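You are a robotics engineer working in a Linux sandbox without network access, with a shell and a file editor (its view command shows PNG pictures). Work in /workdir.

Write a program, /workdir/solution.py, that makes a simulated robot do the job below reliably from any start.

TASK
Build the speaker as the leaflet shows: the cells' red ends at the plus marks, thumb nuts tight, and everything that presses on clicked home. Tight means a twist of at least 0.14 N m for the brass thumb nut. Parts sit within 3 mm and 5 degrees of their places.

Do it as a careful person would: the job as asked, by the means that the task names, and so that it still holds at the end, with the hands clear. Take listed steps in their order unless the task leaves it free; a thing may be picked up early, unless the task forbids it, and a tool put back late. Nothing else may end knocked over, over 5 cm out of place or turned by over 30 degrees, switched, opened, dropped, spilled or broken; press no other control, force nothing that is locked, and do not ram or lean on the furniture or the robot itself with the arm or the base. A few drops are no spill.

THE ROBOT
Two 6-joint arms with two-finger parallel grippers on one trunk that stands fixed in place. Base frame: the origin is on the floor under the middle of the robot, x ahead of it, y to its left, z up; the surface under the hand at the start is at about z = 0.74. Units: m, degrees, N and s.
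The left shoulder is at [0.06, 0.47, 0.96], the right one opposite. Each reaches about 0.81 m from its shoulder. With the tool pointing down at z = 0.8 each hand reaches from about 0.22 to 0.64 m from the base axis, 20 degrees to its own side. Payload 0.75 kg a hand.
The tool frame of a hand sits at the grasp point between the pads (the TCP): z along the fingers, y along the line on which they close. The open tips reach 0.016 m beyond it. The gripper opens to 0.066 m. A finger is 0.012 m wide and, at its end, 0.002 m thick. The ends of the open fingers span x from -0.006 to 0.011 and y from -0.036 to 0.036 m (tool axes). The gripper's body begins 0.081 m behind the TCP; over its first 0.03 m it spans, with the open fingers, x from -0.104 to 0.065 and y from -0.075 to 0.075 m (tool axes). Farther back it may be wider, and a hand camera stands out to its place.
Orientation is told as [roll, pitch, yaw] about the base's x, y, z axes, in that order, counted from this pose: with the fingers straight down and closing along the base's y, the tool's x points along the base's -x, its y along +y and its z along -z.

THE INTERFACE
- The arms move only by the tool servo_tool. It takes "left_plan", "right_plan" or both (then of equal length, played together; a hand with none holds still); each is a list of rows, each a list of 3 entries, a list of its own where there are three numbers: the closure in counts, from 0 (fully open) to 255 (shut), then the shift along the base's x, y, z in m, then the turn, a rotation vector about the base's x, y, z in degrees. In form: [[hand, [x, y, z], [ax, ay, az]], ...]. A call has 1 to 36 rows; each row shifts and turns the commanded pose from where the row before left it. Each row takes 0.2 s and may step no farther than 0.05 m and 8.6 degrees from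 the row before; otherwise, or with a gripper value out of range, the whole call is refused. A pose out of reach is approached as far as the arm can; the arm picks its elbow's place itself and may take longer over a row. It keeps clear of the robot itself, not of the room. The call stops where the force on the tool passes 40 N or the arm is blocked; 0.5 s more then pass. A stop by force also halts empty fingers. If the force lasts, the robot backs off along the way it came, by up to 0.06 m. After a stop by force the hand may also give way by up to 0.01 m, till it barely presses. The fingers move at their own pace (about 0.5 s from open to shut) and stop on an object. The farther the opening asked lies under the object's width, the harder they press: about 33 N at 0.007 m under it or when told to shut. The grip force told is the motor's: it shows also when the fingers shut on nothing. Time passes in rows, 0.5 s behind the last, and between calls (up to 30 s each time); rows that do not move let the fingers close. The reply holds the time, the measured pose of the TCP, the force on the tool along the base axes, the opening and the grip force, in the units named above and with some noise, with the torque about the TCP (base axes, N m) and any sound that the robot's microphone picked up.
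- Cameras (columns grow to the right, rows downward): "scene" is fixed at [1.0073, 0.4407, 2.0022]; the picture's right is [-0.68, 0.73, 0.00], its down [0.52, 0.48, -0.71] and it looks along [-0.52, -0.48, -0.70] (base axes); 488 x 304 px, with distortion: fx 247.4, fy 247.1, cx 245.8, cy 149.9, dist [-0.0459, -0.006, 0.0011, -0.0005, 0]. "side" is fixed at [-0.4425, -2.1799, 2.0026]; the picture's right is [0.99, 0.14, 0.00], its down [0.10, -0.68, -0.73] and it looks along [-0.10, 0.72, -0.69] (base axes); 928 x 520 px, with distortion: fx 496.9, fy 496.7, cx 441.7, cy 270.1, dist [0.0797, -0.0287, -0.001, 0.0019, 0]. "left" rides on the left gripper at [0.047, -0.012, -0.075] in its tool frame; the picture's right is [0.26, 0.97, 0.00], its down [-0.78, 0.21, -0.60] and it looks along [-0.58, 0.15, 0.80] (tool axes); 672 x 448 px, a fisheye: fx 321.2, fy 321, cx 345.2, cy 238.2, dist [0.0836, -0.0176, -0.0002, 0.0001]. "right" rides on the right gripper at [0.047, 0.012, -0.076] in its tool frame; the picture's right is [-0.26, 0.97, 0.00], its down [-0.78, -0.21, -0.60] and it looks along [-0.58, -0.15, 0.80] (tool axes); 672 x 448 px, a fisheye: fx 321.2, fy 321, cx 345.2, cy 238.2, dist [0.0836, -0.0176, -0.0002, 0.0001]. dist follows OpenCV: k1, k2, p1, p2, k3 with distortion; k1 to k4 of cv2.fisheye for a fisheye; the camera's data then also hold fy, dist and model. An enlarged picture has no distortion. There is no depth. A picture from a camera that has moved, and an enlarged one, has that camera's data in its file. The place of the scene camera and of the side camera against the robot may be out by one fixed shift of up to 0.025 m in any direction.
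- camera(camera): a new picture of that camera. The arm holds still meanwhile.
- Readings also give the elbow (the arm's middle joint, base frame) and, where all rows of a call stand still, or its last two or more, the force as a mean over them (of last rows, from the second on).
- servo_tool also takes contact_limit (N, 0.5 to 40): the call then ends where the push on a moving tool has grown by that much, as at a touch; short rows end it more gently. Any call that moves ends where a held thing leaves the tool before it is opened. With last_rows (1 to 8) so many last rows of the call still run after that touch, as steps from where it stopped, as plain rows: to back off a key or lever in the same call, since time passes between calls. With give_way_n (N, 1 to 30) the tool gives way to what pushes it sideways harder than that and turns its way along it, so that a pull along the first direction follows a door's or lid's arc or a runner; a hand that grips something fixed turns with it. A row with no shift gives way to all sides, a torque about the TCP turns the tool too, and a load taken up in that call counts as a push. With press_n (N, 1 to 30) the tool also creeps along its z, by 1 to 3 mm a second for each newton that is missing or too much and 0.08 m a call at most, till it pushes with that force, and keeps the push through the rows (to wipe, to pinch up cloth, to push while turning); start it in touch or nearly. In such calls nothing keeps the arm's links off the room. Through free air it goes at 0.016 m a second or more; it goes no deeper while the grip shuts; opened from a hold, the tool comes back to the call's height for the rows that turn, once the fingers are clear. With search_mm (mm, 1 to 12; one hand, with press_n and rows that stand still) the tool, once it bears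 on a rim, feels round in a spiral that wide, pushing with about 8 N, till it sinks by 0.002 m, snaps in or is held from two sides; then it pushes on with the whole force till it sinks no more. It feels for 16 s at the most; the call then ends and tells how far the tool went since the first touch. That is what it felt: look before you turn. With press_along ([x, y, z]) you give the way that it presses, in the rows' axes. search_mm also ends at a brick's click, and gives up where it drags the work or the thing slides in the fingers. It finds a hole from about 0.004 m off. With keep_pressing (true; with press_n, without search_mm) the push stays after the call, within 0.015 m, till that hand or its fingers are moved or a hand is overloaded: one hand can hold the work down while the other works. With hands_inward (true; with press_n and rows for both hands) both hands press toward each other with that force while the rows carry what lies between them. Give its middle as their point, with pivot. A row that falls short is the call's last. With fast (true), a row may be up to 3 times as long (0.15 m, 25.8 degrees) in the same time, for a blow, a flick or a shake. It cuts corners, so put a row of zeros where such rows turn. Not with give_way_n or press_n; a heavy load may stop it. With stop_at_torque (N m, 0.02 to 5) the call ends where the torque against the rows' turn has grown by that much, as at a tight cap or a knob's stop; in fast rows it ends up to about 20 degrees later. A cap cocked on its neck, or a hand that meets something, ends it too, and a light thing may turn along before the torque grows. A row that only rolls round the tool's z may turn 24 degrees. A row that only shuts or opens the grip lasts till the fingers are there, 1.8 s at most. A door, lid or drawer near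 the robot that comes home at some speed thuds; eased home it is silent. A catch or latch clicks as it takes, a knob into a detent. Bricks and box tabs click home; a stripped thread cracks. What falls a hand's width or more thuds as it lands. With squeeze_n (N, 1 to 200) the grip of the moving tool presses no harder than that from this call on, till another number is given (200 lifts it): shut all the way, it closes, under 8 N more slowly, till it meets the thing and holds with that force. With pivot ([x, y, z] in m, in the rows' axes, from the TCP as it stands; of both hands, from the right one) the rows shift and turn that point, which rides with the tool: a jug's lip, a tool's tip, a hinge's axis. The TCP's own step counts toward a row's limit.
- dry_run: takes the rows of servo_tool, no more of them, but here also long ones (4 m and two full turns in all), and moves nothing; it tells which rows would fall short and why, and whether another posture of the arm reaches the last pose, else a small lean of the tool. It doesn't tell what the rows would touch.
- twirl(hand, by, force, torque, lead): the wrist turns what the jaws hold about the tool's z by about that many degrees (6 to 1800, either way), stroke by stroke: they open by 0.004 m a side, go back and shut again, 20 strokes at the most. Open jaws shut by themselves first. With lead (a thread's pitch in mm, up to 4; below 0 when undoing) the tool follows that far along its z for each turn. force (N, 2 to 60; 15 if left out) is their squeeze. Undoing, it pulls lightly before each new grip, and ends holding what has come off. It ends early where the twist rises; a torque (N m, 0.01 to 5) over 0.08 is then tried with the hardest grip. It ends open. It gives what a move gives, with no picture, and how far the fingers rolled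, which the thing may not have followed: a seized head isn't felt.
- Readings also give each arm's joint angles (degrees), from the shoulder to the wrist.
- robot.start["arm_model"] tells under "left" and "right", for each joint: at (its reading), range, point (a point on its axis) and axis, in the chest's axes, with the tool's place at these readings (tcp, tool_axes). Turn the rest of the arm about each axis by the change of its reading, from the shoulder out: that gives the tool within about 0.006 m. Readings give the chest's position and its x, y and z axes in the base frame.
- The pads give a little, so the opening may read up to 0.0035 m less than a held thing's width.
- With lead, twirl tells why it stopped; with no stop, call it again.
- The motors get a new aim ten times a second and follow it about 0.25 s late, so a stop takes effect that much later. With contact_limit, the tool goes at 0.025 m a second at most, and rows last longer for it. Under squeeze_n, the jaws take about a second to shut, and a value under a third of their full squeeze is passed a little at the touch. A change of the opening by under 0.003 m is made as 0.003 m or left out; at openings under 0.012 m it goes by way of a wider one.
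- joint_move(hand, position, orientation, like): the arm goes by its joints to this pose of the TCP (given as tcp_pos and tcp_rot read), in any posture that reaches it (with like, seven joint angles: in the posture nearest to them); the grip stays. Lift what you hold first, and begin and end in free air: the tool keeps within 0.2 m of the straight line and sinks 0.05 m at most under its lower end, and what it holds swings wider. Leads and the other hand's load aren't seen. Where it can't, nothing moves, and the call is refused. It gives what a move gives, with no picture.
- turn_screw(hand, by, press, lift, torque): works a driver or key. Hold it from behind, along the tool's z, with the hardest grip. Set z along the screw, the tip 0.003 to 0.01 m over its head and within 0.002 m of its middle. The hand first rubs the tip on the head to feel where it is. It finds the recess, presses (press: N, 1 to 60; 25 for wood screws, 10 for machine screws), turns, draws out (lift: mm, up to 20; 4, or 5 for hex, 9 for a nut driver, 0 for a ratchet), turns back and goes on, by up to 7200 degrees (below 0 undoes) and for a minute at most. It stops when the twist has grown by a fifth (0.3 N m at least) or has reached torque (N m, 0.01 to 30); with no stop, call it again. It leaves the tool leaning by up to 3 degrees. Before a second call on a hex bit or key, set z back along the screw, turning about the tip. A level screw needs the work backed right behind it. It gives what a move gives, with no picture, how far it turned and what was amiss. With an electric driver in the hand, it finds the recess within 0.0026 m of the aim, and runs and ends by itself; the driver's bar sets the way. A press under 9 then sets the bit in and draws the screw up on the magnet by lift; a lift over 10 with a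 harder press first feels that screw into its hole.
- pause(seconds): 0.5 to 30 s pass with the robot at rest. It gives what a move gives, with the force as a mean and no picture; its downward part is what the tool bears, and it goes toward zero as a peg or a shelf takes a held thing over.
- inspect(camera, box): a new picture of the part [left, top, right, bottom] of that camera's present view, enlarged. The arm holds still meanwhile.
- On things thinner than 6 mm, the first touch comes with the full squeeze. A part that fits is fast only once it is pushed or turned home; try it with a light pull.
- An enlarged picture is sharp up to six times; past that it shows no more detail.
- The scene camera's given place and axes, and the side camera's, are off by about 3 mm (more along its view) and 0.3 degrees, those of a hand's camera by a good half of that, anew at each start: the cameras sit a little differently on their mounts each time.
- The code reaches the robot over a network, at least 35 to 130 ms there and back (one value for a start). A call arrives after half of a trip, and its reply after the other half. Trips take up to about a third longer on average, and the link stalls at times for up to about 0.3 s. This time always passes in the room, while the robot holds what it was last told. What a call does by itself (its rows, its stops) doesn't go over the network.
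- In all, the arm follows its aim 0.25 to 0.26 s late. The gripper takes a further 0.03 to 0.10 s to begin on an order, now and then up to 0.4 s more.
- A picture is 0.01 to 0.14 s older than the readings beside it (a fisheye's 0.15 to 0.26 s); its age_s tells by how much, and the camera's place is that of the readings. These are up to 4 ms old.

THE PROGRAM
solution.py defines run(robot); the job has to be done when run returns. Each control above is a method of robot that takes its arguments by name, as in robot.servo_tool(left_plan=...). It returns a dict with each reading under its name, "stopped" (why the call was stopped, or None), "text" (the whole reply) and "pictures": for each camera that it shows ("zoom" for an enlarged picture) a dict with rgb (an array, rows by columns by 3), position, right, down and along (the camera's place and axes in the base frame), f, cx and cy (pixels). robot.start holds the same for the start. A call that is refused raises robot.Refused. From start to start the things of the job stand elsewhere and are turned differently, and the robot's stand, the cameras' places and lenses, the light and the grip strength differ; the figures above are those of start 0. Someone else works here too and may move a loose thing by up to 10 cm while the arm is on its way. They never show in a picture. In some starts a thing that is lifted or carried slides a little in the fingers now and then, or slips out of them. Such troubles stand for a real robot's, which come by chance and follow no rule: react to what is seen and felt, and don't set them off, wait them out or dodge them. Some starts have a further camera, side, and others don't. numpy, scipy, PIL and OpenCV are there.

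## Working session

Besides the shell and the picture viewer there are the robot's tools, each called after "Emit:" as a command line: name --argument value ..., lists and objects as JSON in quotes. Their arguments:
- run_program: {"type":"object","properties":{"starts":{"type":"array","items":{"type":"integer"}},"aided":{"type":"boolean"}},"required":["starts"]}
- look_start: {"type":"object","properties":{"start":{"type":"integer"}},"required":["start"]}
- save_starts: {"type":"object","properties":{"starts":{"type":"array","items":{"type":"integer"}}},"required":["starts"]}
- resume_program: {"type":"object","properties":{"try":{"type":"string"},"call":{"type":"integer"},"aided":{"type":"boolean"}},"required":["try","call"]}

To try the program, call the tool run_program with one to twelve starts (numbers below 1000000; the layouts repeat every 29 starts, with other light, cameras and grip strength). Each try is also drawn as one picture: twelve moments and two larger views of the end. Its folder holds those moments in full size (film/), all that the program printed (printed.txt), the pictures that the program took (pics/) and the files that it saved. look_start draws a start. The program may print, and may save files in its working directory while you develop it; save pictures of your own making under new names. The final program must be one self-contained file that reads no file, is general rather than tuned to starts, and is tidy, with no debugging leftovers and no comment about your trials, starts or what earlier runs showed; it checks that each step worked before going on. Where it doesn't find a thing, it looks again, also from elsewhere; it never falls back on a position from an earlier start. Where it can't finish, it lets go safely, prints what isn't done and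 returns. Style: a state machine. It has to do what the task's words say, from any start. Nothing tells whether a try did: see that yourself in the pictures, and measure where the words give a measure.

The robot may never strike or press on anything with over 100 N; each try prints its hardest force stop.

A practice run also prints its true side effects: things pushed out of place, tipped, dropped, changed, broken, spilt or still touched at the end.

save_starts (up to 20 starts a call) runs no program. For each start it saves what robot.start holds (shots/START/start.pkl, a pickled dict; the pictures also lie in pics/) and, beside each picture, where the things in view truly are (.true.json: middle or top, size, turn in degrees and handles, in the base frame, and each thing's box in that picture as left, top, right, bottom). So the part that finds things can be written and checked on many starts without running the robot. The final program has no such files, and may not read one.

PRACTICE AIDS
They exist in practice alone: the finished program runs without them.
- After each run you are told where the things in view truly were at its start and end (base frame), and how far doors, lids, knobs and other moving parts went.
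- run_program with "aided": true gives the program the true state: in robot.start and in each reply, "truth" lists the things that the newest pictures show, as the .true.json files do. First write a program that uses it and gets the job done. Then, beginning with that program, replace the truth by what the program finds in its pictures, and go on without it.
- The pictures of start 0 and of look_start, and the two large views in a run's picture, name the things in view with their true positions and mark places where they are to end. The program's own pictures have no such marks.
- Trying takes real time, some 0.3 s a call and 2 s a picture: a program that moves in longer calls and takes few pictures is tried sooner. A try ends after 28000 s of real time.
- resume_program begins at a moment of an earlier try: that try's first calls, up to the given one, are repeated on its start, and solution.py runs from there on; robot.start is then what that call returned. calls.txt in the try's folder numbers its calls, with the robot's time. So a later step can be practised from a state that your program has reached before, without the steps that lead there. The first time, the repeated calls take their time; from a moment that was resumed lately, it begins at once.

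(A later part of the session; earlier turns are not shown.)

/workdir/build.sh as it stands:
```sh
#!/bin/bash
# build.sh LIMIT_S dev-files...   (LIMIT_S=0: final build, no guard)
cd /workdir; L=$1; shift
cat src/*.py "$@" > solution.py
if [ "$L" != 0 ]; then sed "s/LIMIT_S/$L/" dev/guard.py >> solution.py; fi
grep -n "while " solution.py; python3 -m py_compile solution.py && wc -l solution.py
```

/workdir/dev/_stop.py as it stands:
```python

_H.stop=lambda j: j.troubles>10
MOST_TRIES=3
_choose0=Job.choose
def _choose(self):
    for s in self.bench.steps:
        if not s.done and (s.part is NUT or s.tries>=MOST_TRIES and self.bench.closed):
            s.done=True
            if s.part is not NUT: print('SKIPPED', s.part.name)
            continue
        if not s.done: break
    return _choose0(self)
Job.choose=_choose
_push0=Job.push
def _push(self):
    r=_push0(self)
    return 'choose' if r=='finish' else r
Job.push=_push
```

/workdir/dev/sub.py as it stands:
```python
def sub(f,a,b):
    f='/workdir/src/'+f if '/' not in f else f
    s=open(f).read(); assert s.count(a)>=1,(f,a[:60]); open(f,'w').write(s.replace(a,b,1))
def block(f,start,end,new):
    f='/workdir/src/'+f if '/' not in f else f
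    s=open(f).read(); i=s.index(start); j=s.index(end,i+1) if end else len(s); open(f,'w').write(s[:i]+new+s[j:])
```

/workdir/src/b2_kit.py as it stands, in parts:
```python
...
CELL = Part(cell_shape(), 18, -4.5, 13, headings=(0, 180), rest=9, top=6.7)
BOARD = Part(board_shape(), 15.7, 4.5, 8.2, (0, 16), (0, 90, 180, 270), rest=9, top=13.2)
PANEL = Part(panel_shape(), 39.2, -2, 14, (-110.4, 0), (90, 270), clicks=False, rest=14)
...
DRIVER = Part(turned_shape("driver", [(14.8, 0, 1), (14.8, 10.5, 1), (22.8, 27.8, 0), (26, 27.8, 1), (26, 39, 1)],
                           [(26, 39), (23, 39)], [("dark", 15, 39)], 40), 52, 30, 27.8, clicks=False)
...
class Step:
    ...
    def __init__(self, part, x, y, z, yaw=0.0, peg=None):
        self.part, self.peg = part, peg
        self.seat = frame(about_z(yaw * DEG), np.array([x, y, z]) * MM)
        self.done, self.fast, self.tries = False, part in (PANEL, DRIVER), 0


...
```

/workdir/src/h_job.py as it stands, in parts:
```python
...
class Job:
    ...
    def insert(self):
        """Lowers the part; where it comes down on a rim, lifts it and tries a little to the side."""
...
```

```bash
cd /workdir && cat src/a_geom.py src/b1_shape.py src/d_view.py src/e_eye.py
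```

```text
"""Builds the loudspeaker kit with two arms, guided by the hand cameras."""
import cv2
import numpy as np
from scipy.optimize import least_squares
from scipy.spatial import ConvexHull
from scipy.spatial.transform import Rotation

MM = 0.001
DEG = np.pi / 180
UP = np.array([0.0, 0.0, 1.0])
TOOL_DOWN = np.diag([-1.0, 1.0, -1.0])


class Trouble(Exception):
    """A step did not work out."""


# ---------------------------------------------------------------- poses

def unit(v):
    v = np.asarray(v, float)
    return v / np.maximum(np.linalg.norm(v, axis=-1, keepdims=True), 1e-12)


def turn(vector):
    return cv2.Rodrigues(np.asarray(vector, float).reshape(3, 1))[0]


def turn_of(matrix):
    return Rotation.from_matrix(matrix[:3, :3]).as_rotvec()


def about_z(angle):
    return turn(UP * angle)


def frame(rotation=None, origin=(0, 0, 0)):
    pose = np.eye(4)
    if rotation is not None:
        pose[:3, :3] = rotation
    pose[:3, 3] = origin
    return pose


def shift(x=0.0, y=0.0, z=0.0):
    return frame(None, (x, y, z))


def inverse(pose):
    return frame(pose[:3, :3].T, -pose[:3, :3].T @ pose[:3, 3])


def carry(pose, points):
    return np.asarray(points, float) @ pose[:3, :3].T + pose[:3, 3]


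def nudge(pose, step):
    """Turns (first three) a pose about its origin and shifts it (last three), in the outer axes."""
    return frame(turn(step[:3]) @ pose[:3, :3], pose[:3, 3] + step[3:])


def gap(pose, other):
    """The step that nudges other onto pose."""
    return np.r_[turn_of(pose[:3, :3] @ other[:3, :3].T), pose[:3, 3] - other[:3, 3]]


def yaw_of(pose):
    return np.arctan2(pose[1, 0] - pose[0, 1], pose[0, 0] + pose[1, 1])


def levelled(pose):
    return frame(about_z(yaw_of(pose)), pose[:3, 3])


def wrap(angle):
    return (angle + np.pi) % (2 * np.pi) - np.pi


def skew(v):
    return np.array([[0, -v[2], v[1]], [v[2], 0, -v[0]], [-v[1], v[0], 0]])


# ---------------------------------------------------------------- shapes

def ring_points(radius, z, count, x=0.0, y=0.0):
    angles = (np.arange(count) + 0.5) * 2 * np.pi / count
    return np.c_[x + radius * np.cos(angles), y + radius * np.sin(angles), np.full(count, z)]


def box_corners(low, high):
    return np.array([(x, y, z) for x in (low[0], high[0]) for y in (low[1], high[1]) for z in (low[2], high[2])], float)


def stroke(start, end, count):
    """Edge samples (place and direction) along a line."""
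    start, end = np.array(start, float), np.array(end, float)
    shares = (np.arange(count)[:, None] + 1) / (count + 1)
    return np.c_[start + shares * (end - start), np.tile(unit(end - start), (count, 1))]


class Shape:
    """What a rigid thing looks like: its edges, the convex blocks that hide what is behind them, and spots of
    known colour. It is described in mm and answers in m."""

    def __init__(self, name, low, high, round_about=None):
        self.name, self.round_about = name, round_about
        self.corners = box_corners(low, high) * MM
        self.middle = self.corners.mean(0)
        self.size = np.ptp(self.corners, axis=0)
        self.lines, self.top_lines, self.lathes, self.blocks, self.hulls, self.spots = [], [], [], [], [], []

    def mark(self, samples, top=True):
        self.lines.append(samples)
        if top:
            self.top_lines.append(samples)

    def outline(self, corners, z, spacing=4.0, top=True):
        for a, b in zip(corners, np.roll(corners, -1, axis=0)):
            self.mark(stroke((*a, z), (*b, z), max(1, int(np.linalg.norm(np.subtract(b, a)) / spacing))), top)

    def rectangle(self, x, y, z, half_x, half_y, spacing=4.0, top=True):
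        self.outline(np.array([(-1, -1), (1, -1), (1, 1), (-1, 1)]) * (half_x, half_y) + (x, y), z, spacing, top)

    def circle(self, x, y, z, radius, count, top=True):
        spokes = ring_points(1, 0, count)
        self.mark(np.c_[spokes * radius + (x, y, z), np.cross(UP, spokes)], top)

    def block(self, points):
        self.hulls.append(np.array(points, float) * MM)
        planes = ConvexHull(np.array(points, float)).equations
        planes = planes[np.unique(planes.round(4), axis=0, return_index=True)[1]]
        self.blocks.append(np.c_[planes[:, :3], (planes[:, 3] + 0.12) * MM])

    def box(self, x, y, half_x, half_y, bottom, top, spacing=None):
        self.block(box_corners((x - half_x, y - half_y, bottom), (x + half_x, y + half_y, top)))
        if spacing:
            self.rectangle(x, y, top, half_x, half_y, spacing)

    def lathe(self, profile, x=0.0, y=0.0, count=24, rotation=np.eye(3)):
        """A turned solid, from the bottom up, as (radius, height, whether a crease shows there)."""
        place = frame(rotation, (x, y, 0))
        self.lathes.append((np.array(profile, float), place, count))
        for (r0, z0, _), (r1, z1, _) in zip(profile, profile[1:]):
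            if z1 - z0 > 0.5:
                self.block(carry(place, np.r_[ring_points(r0, z0, 12), ring_points(r1, z1, 12)]))

    def colour(self, tone, points):
        self.spots += [(np.array(point, float) * MM, tone) for point in points]

    def edges(self, eye):
        """The edges that would show from this place of the shape's frame, if nothing hid them."""
        found = list(self.lines)
        for profile, place, count in self.lathes:
            samples = self.lathe_edges(profile, carry(inverse(place), eye / MM), count)
            found.append(np.c_[carry(place, samples[:, :3]), samples[:, 3:] @ place[:3, :3].T])
        return np.vstack(found) * (MM, MM, MM, 1, 1, 1) if found else np.zeros((0, 6))

    @staticmethod
    def lathe_edges(profile, eye, count):
        spokes = ring_points(1, 0, count)
        closed = np.r_[[(0, profile[0, 1])], profile[:, :2], [(0, profile[-1, 1])]]
        runs = np.diff(closed, axis=0)
        facing = runs[:, 1:] * (spokes @ eye - closed[:-1, :1]) - runs[:, :1] * (eye[2] - closed[:-1, 1:]) > 0
        found = []
        for k, (radius, z, crease) in enumerate(profile):
            shows = facing[k] | facing[k + 1] if crease else facing[k] ^ facing[k + 1]
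            found.append(np.c_[spokes * radius + UP * z, np.cross(UP, spokes)][shows])
        for (r0, z0, _), (r1, z1, _) in zip(profile, profile[1:]):
            if z1 - z0 > 2:
                cosine = (r0 + (r1 - r0) / (z1 - z0) * (eye[2] - z0)) / max(np.hypot(eye[0], eye[1]), 1e-6)
                for side in (-1, 1) if abs(cosine) < 0.95 else ():
                    spoke = about_z(np.arctan2(eye[1], eye[0]) + side * np.arccos(cosine))[:, 0]
                    steps = int(np.clip((z1 - z0) * count / (9 * max(r0, r1)), 1, 16))
                    found.append(stroke(spoke * r0 + UP * z0, spoke * r1 + UP * z1, steps))
        return np.vstack(found)

    def hides(self, eye, points):
        """Which of these points of its frame lie behind or inside the shape, seen from the eye."""
        hidden = np.zeros(len(points), bool)
        for planes in self.blocks:
            at_eye = planes[:, :3] @ eye + planes[:, 3]
            slope = (points - eye) @ planes[:, :3].T
            crossing = -at_eye / np.where(np.abs(slope) < 1e-12, 1e-12, slope)
            enters = np.where(slope < 0, crossing, 0).max(1)
            leaves = np.where(slope >= 0, crossing, 1).min(1)
            hidden |= enters < np.minimum(leaves, 1)
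        return hidden


# ---------------------------------------------------------------- pictures

TONES = {
    "red": lambda hue, sat, light: ((hue < 14) | (hue > 335)) & (sat > 0.33),
    "orange": lambda hue, sat, light: (hue > 12) & (hue < 42) & (sat > 0.5),
    "yellow": lambda hue, sat, light: (hue > 28) & (hue < 62) & (sat > 0.5),
    "green": lambda hue, sat, light: (hue > 85) & (hue < 175) & (sat > 0.22),
    "blue": lambda hue, sat, light: (hue > 192) & (hue < 245) & (sat > 0.36),
    "dark": lambda hue, sat, light: (light < 0.62) & ((sat < 0.4) | (light < 0.25)),
    "grey": lambda hue, sat, light: (light > 0.2) & (sat < 0.33),
    "pale": lambda hue, sat, light: (light > 0.55) & (sat < 0.38),
}


class Sighting:
    """A shape's pose as fitted to a picture, with the share of its edges that show and that agree."""

    def __init__(self, pose, agreement=0.0, shown=0.0, tone=0.0, spread=np.full(6, np.inf)):
        self.pose, self.agreement, self.shown, self.tone, self.spread = pose, agreement, shown, tone, spread

    @property
    def score(self):
        return self.agreement * min(1.0, self.tone + 0.3) * min(1.0, self.shown / 0.3)


class View:
    """An enlarged picture with its camera's pose and the things (shape, pose) that stand in the way."""

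    def __init__(self, picture, camera, covers=()):
        self.camera, self.covers = camera, list(covers)
        self.focal, self.centre = picture["f"], np.array([picture["cx"], picture["cy"]])
        self.rgb = np.ascontiguousarray(picture["rgb"])
        self.image = cv2.GaussianBlur(255 * (self.rgb.astype(np.float32) / 255) ** 0.8, (0, 0), 1.0)
        self.size = np.array(self.rgb.shape[1::-1])
        rise = np.linalg.norm(self.image[:, 1:] - self.image[:, :-1], axis=2)
        self.faintest = max(1.5, 3.0 * float(np.median(rise)))
        self.masks = {}

    def project(self, points):
        local = (points - self.camera[:3, 3]) @ self.camera[:3, :3]
        return local[..., :2] / np.maximum(local[..., 2:], 1e-3) * self.focal + self.centre

    def pixel_size(self, point):
        return max((point - self.camera[:3, 3]) @ self.camera[:3, 2], 0.03) / self.focal

    def inside(self, pixels):
        return ((pixels > 4) & (pixels < self.size - 5)).all(-1)

    def shows(self, points, others=()):
        seen = self.inside(self.project(points))
        for shape, pose in (*self.covers, *others):
            back = inverse(pose)
            seen[seen] = ~shape.hides(carry(back, self.camera[:3, 3]), carry(back, points[seen]))
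        return seen

    def edges_of(self, shape, pose, others=()):
        """The shape's edge samples in plain sight, and their share of those that it does not hide itself (of 150,
        where it has more)."""
        eye = carry(inverse(pose), self.camera[:3, 3])
        edges = shape.edges(eye)
        edges = edges[~shape.hides(eye, edges[:, :3])]
        seen = self.shows(carry(pose, edges[:, :3]), others)
        return edges[seen], seen.sum() / np.clip(len(seen), 1, 150)

    def mask(self, tone):
        if tone not in self.masks:
            hue, sat, value = cv2.split(cv2.cvtColor(cv2.GaussianBlur(self.rgb, (0, 0), 1.5).astype(np.float32) / 255,
                                                     cv2.COLOR_RGB2HSV))
            self.masks[tone] = TONES[tone](hue, sat, value / np.percentile(value, 75))
        return self.masks[tone]

    def sample(self, field, pixels):
        index = np.clip(np.round(pixels), 0, self.size - 1).astype(int)
        return field[index[..., 1], index[..., 0]]

    def tone_agreement(self, shape, pose, others=()):
        if not shape.spots:
            return 1.0
        points = carry(pose, [point for point, _ in shape.spots])
        seen = self.shows(points, (*others, (shape, pose)))
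        hits = np.array([self.sample(self.mask(tone), pixel) for (_, tone), pixel in zip(shape.spots, self.project(points))])
        return hits[seen].mean() if seen.any() else 0.7

    def probe(self, pose, edges, span):
        """For each edge sample: how far across it the picture has an edge, how strong that is, and how the sample
        moves across with a nudge of the pose."""
        points = carry(pose, edges[:, :3])
        pixels = self.project(points)
        along = unit(self.project(points + 1e-4 * edges[:, 3:] @ pose[:3, :3].T) - pixels)
        across = along[:, ::-1] * (1, -1)
        steps = np.arange(-span - 1.5, span + 1.51, 0.5)
        profile = 0
        for aside in (-3, -1, 1, 3):
            grid = (pixels[:, None] + steps[:, None] * across[:, None] + aside * along[:, None]).astype(np.float32)
            profile += cv2.remap(self.image, grid[..., 0], grid[..., 1], cv2.INTER_LINEAR, borderMode=cv2.BORDER_REPLICATE) / 4
        rise = np.linalg.norm(profile[:, 4:] - profile[:, :-4], axis=2)
        steps, middle = steps[3:-3], rise[:, 1:-1]
        peaks = (middle >= rise[:, :-2]) & (middle > rise[:, 2:]) & (middle > self.faintest)
        appeal = peaks * np.minimum(middle, 8 * self.faintest) * np.exp(-0.5 * (steps / (0.6 * span)) ** 2)
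        best, rows = appeal.argmax(1), np.arange(len(edges))
        before, peak, after = (rise[rows, best + k] for k in range(3))
        offset = steps[best] + 0.25 * (before - after) / np.minimum(before - 2 * peak + after, -1e-6)
        strength = (appeal.max(1) > 0) * np.minimum(peak / (2.5 * self.faintest), 1) * self.inside(pixels)
        local = (points - self.camera[:3, 3]) @ self.camera[:3, :3]
        slope = self.focal / local[:, 2:] * np.c_[across, -(across * local[:, :2]).sum(1) / local[:, 2]] @ self.camera[:3, :3].T
        return np.where(strength > 0, offset, 0), strength, np.c_[np.cross(points - pose[:3, 3], slope), slope]

    def fit(self, shape, guess, leeway, reach=3 * MM, others=(), start=None):
        """Moves the shape till its edges lie on the picture's. leeway is how far (turns, shifts; or their
        covariance) it may plausibly be from the guess, reach how far off the edges are sought at first."""
        prior = np.linalg.inv(np.diag(np.square(leeway)) if np.ndim(leeway) == 1 else leeway)
        pose = guess if start is None else start
        pixel = self.pixel_size(carry(pose, shape.middle))
        finest = max(2.0, 0.45 * MM / pixel)
        for k, span in enumerate(np.geomspace(np.clip(reach / pixel, finest, 40), finest, 9)):
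            if k % 4 == 0:
                edges, shown = self.edges_of(shape, pose, others)
                if len(edges) < 8:
                    return Sighting(pose)
            offset, strength, jacobian = self.probe(pose, edges, span)
            step, astray = np.zeros(6), gap(guess, pose)
            noise = max(span / 3, 1.0) ** 2 * max(1.0, len(edges) / 40)
            for _ in range(4):
                weight = strength / (1 + ((offset - jacobian @ step) / (span / 2.5)) ** 2) ** 2 / noise
                information = jacobian.T @ (jacobian * weight[:, None]) + prior
                step = np.linalg.solve(information, jacobian.T @ (weight * offset) + prior @ astray)
            pose = nudge(pose, step)
        offset, strength, _ = self.probe(pose, edges, 1.5 * finest)
        agreement = np.mean(strength * (np.abs(offset) < 0.7 * finest))
        return Sighting(pose, agreement, shown, self.tone_agreement(shape, pose, others),
                        np.sqrt(np.diag(np.linalg.inv(information))))

    def edge_field(self, blur):
        """How clearly edges run at each pixel, with the direction as a doubled angle."""
        image = cv2.GaussianBlur(self.image, (0, 0), max(0.5, blur / 3))
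        gx, gy = cv2.Sobel(image, -1, 1, 0) / 8, cv2.Sobel(image, -1, 0, 1) / 8
        field = np.dstack([(gx * gx - gy * gy).sum(2), 2 * (gx * gy).sum(2)])
        field /= np.linalg.norm(field, axis=2, keepdims=True) + (2.5 * self.faintest / max(1, blur / 2)) ** 2
        return cv2.GaussianBlur(field, (0, 0), max(0.5, blur / 2))

    def seek(self, shape, around, extent, turns=(0.0,), pitch=2 * MM, count=5, others=()):
        """Likely poses of a shape within an extent (x, y) of a pose, turned about the vertical by one of the turns."""
        xs, ys = (np.arange(-half, half + 1e-9, pitch) for half in extent)
        places = (np.array(np.meshgrid(xs, ys, [0.0])).reshape(3, -1).T + around[:3, 3]).astype(np.float32)
        places = places[self.inside(self.project(places + around[:3, :3] @ shape.middle))]
        if not len(places):
            return []
        rotations = [about_z(angle) @ around[:3, :3] for angle in turns]
        known = self.open_sky(others)
        tones = np.ones((len(rotations), len(places)), np.float32)
        if shape.spots:
            tones[:] = 0
            fields = {tone: np.where(known, self.mask(tone), np.float32(0.5)) for tone in {t for _, t in shape.spots}}
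            for row, rotation in zip(tones, rotations):
                for point, tone in shape.spots:
                    row += self.sample(fields[tone], self.project(places + rotation @ point)) / len(shape.spots)
        floor = max(0.6 * tones.max(), np.sort(tones, axis=None)[-min(tones.size, 40000)])
        field = self.edge_field(pitch / self.pixel_size(places.mean(0))) * known[..., None]
        lines = np.vstack(shape.top_lines)
        lines = lines[np.linspace(0, len(lines) - 1, min(len(lines), 90)).astype(int)]
        ranked = []
        for row, rotation in zip(tones, rotations):
            kept = places[row >= floor]
            if len(kept):
                points = kept[:, None] + lines[:, :3] @ rotation.T * MM
                pixels = self.project(points)
                along = unit(self.project(points + lines[:, 3:] @ rotation.T * 1e-4) - pixels)
                seen = self.sample(field, pixels)
                match = (seen[..., 0] * (along[..., 1] ** 2 - along[..., 0] ** 2) - seen[..., 1] * 2 * along.prod(-1)).mean(1)
                score = (match + 0.1) * row[row >= floor] ** 2
                ranked += [(score[k], frame(rotation, kept[k])) for k in np.argsort(-score)[:400]]
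        chosen = []
        for _, pose in sorted(ranked, key=lambda entry: -entry[0])[:3000]:
            if all(np.abs(carry(pose, shape.corners) - carry(other, shape.corners)).max() > 3.5 * pitch for other in chosen):
                chosen.append(pose)
                if len(chosen) == count:
                    break
        return chosen

    def open_sky(self, others=()):
        """The pixels that no cover hides, without the picture's border."""
        known = np.zeros(self.rgb.shape[:2], np.uint8)
        known[2:-2, 2:-2] = 1
        for shape, pose in (*self.covers, *others):
            for points in shape.hulls:
                pixels = np.clip(self.project(carry(pose, points)), -2e4, 2e4).astype(np.int32)
                cv2.fillConvexPoly(known, cv2.convexHull(pixels), 0)
        return known > 0


# ---------------------------------------------------------------- looking

def leeway(tilt, yaw, across, up):
    """Standard deviations, from degrees and mm."""
    return np.array([tilt * DEG, tilt * DEG, yaw * DEG, across * MM, across * MM, up * MM])


def covariance(shape, pose, spread, pivot=None):
    """The spread, which may be given for a pivot's place and axes, with no freedom to spin for a round shape."""
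    to_world = np.eye(6)
    if pivot is not None:
        to_world = np.kron(np.eye(2), pivot[:3, :3])
        to_world[3:, :3] = skew(pivot[:3, 3] - pose[:3, 3]) @ pivot[:3, :3]
    matrix = to_world @ np.diag(np.square(spread)) @ to_world.T
    if shape.round_about is not None:
        axis = np.r_[pose[:3, shape.round_about], 0, 0, 0]
        matrix = np.linalg.inv(np.linalg.inv(matrix) + 1e8 * np.outer(axis, axis))
    return matrix


def around(point, half_x, half_y, half_z=0.0):
    return box_corners((-half_x, -half_y, -half_z), (half_x, half_y, half_z)) + point


def pinpoint(view, shape, guess, spread, others=(), pivot=None, good=0.85):
    """Fits a shape near a guess; where the fit is poor, it tries other depths and the likely places round about."""
    prior = covariance(shape, guess, spread, pivot)

    def better(start, reach):
        return max(best, view.fit(shape, guess, prior, reach, others, start), key=lambda seen: seen.score)

    best = view.fit(shape, guess, prior, min(spread[3], 4 * MM), others)
    if best.score < good - 0.1:
        extent = 2.5 * spread[3]
        pitch = max(extent / 12, 0.6 * MM)
        count = 0 if shape.round_about == 2 else min(int(2.5 * spread[2] * shape.size[0] / (3 * pitch)), 6)
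        turns = np.linspace(-2.5, 2.5, 2 * count + 1) * spread[2] * min(count, 1)
        for start in view.seek(shape, guess, (extent, extent), turns, pitch, 4, others):
            best = better(start, 2.5 * pitch)
    if 0.3 < best.score < good:
        ray = unit(view.camera[:3, 3] - (guess if pivot is None else pivot)[:3, 3])
        for start in [shift(*way * depth * spread[5]) @ best.pose for way in (ray, UP) for depth in (1.2, -1.2)]:
            best = better(start, 2 * MM)
        best = better(best.pose, 3 * MM)
    return best


def discover(view, shape, centre, extent, turns, count=4):
    """The best fits of a level shape anywhere in a region, seen by a camera whose own pose is known only roughly."""
    found = []
    for guess in view.seek(shape, frame(None, centre), extent, turns, 4 * MM, count):
        prior = covariance(shape, guess, leeway(3.5, 6, 12, 14))
        best = view.fit(shape, guess, prior, 9 * MM)
        for step in np.array([(4, 0, 0), (-4, 0, 0), (0, 4, 0), (0, -4, 0), (0, 0, 12), (0, 0, -12)]) if len(found) < 2 else ():
            if best.score < 0.8:
                ray = unit(view.camera[:3, 3] - guess[:3, 3])
                start = nudge(guess, np.r_[step[:2] * DEG, 0, ray * step[2] * MM])
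                best = max(best, view.fit(shape, guess, prior, 7 * MM, start=start), key=lambda seen: seen.score)
        found.append(best)
    return sorted(found, key=lambda seen: -seen.score)


class Eye:
    """An arm's camera. It learns its own mount and the arm's joint errors from what it sees."""

    def __init__(self, arm):
        self.arm = arm
        picture = arm.robot.start["pictures"][arm.side]
        self.lens = np.array([[picture["f"], 0, picture["cx"]], [0, picture["fy"], picture["cy"]], [0, 0, 1]])
        self.distortion = np.array(picture["dist"], float)
        self.size = np.array(picture["rgb"].shape[1::-1])
        self.given_mount = inverse(arm.forward(arm.joints)[0]) @ camera_pose(picture)
        self.mount = self.given_mount.copy()
        self.mount_turn = np.zeros(3)
        self.landmarks = []

    def look(self, points):
        """An enlarged picture that takes in these points."""
        arm = self.arm
        local = carry(inverse(arm.pose @ self.mount), points)
        rays = local[:, :2] / np.maximum(local[:, 2:], 0.01)
        rays = np.clip(rays, (-1.25, -1.05), (1.25, 0.7))
        middle, half = (rays.max(0) + rays.min(0)) / 2, np.maximum(np.ptp(rays, axis=0) / 2, 0.16)
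        sides = middle + half * np.array([(-1, 0), (1, 0), (0, -1), (0, 1)])
        pixels = cv2.fisheye.distortPoints(sides[None], self.lens, self.distortion)[0]
        low = np.clip(pixels.min(0), 0, self.size - 60)
        high = np.clip(pixels.max(0), low + 50, self.size)
        picture = arm.robot.inspect(camera=arm.side, box=[int(v) for v in (*low, *high)])["pictures"]["zoom"]
        arm.joints = arm.solve(camera_pose(picture) @ inverse(self.given_mount), arm.joints)
        held = [(arm.load.shape, arm.pose @ inverse(arm.grip))] if arm.load else []
        return View(picture, arm.pose @ self.mount, [(fingers_shape(arm.opening), arm.pose), *held])

    def lookout(self, target, distance, swing=0.0, lean=0.0):
        """A pose from which the camera has the target at about this distance, clear of the fingers."""
        arm, target = self.arm, np.asarray(target, float)
        poses = []
        for extra in np.array([0, 5, -5, 10, -10, 15, 20, -20, 25, 30, 35, 40]) * DEG:
            for share in (1.0, 0.5, 0.0):
                pose = tool_pose((0, 0, 0), arm.bearing(target) + share * swing, lean + extra)
                sight = pose[:3, :3] @ turn((0, -6 * DEG, 0)) @ UP
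                pose[:3, 3] = target - distance * sight - pose[:3, :3] @ self.mount[:3, 3]
                pose[2, 3] = max(pose[2, 3], TRAVEL_Z - 0.025)
                poses.append(pose)
        strain = arm.strain(np.array(poses))
        return poses[int(np.argmin(np.maximum(strain, 0.5)))]

    def learn_mount(self):
        """Finds the camera's true place on the hand from the open fingers."""
        shape = fingers_shape(self.arm.opening)
        view = self.look(carry(self.arm.pose, shape.corners))
        view.covers, tool = [], self.arm.pose
        shape.blocks = []
        seen = view.fit(shape, tool, leeway(0.02, 0.02, 2.5, 2.5), 4 * MM)
        if seen.agreement > 0.6:
            self.mount[:3, 3] -= (inverse(tool) @ seen.pose)[:3, 3]
        return seen.agreement > 0.6

    def note(self, name, seen, level, round_shape=False):
        """Keeps the sighting of a level thing that stands still at a known height, to calibrate by."""
        noise = np.hypot(seen.spread, leeway(0.2, 0.15, 0.6, 0.6))
        noise[2] = np.inf if round_shape else noise[2]
        self.landmarks.append((name, self.arm.joints, inverse(self.arm.pose @ self.mount) @ seen.pose, level, noise))

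    def calibrate(self):
        """Fits the joint errors and the mount's turn to all landmarks; gives where these now are."""
        arm = self.arm
        names = list(dict.fromkeys(mark[0] for mark in self.landmarks))
        unturned = frame(turn(-self.mount_turn) @ self.mount[:3, :3], self.mount[:3, 3])
        expected = np.r_[np.full(6, 2.0), np.full(3, 3.0), np.full(3, 0.25)] * DEG

        def sightings(values):
            mount = nudge(unturned, np.r_[values[9:], 0, 0, 0])
            return [arm.forward(joints + arm.amiss(joints, values[:9]))[0] @ mount @ local for _, joints, local, _, _ in self.landmarks]

        def places(poses):
            found = {}
            for name in names:
                own = [(pose, mark[3]) for pose, mark in zip(poses, self.landmarks) if mark[0] == name]
                yaw = np.angle(sum(np.exp(1j * yaw_of(pose)) for pose, _ in own))
                found[name] = frame(about_z(yaw), (*np.mean([pose[:2, 3] for pose, _ in own], axis=0), own[0][1]))
            return found

        def residuals(values):
            values = np.r_[arm.errors[0], values[1:]]
            poses = sightings(values)
            found = places(poses)
            misfits = np.concatenate([gap(pose, found[mark[0]]) / mark[4] for pose, mark in zip(poses, self.landmarks)])
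            return np.r_[misfits / (1 + (misfits / 3) ** 2) ** 0.25, values / expected]

        values = least_squares(residuals, np.r_[arm.errors, self.mount_turn], x_scale=DEG, max_nfev=8).x
        values[0] = arm.errors[0]
        arm.errors, self.mount_turn = values[:9], values[9:]
        self.mount = nudge(unturned, np.r_[self.mount_turn, 0, 0, 0])
        return places(sightings(values))
```

```bash
cd /workdir && python3 - <<'E'
import sys; sys.path.insert(0,'dev')
from sub import *
sub('src/b2_kit.py',"(0, 90, 180, 270), rest=9, top=13.2)","(0, 90, 180, 270), clicks=False, rest=9)")
sub('src/b2_kit.py',"part in (PANEL, DRIVER), 0","part in (BOARD, PANEL, DRIVER), 0")
E
cat dev/guard.py; ./build.sh 1900 dev/harness.py dev/_stop.py
```

```text
import faulthandler as _fh, sys as _sys
_run_inner = run
def run(robot):
    _fh.dump_traceback_later(LIMIT_S, exit=True, file=_sys.__stderr__)
    try: _run_inner(robot)
    finally: _fh.cancel_dump_traceback_later()
1970 solution.py
```

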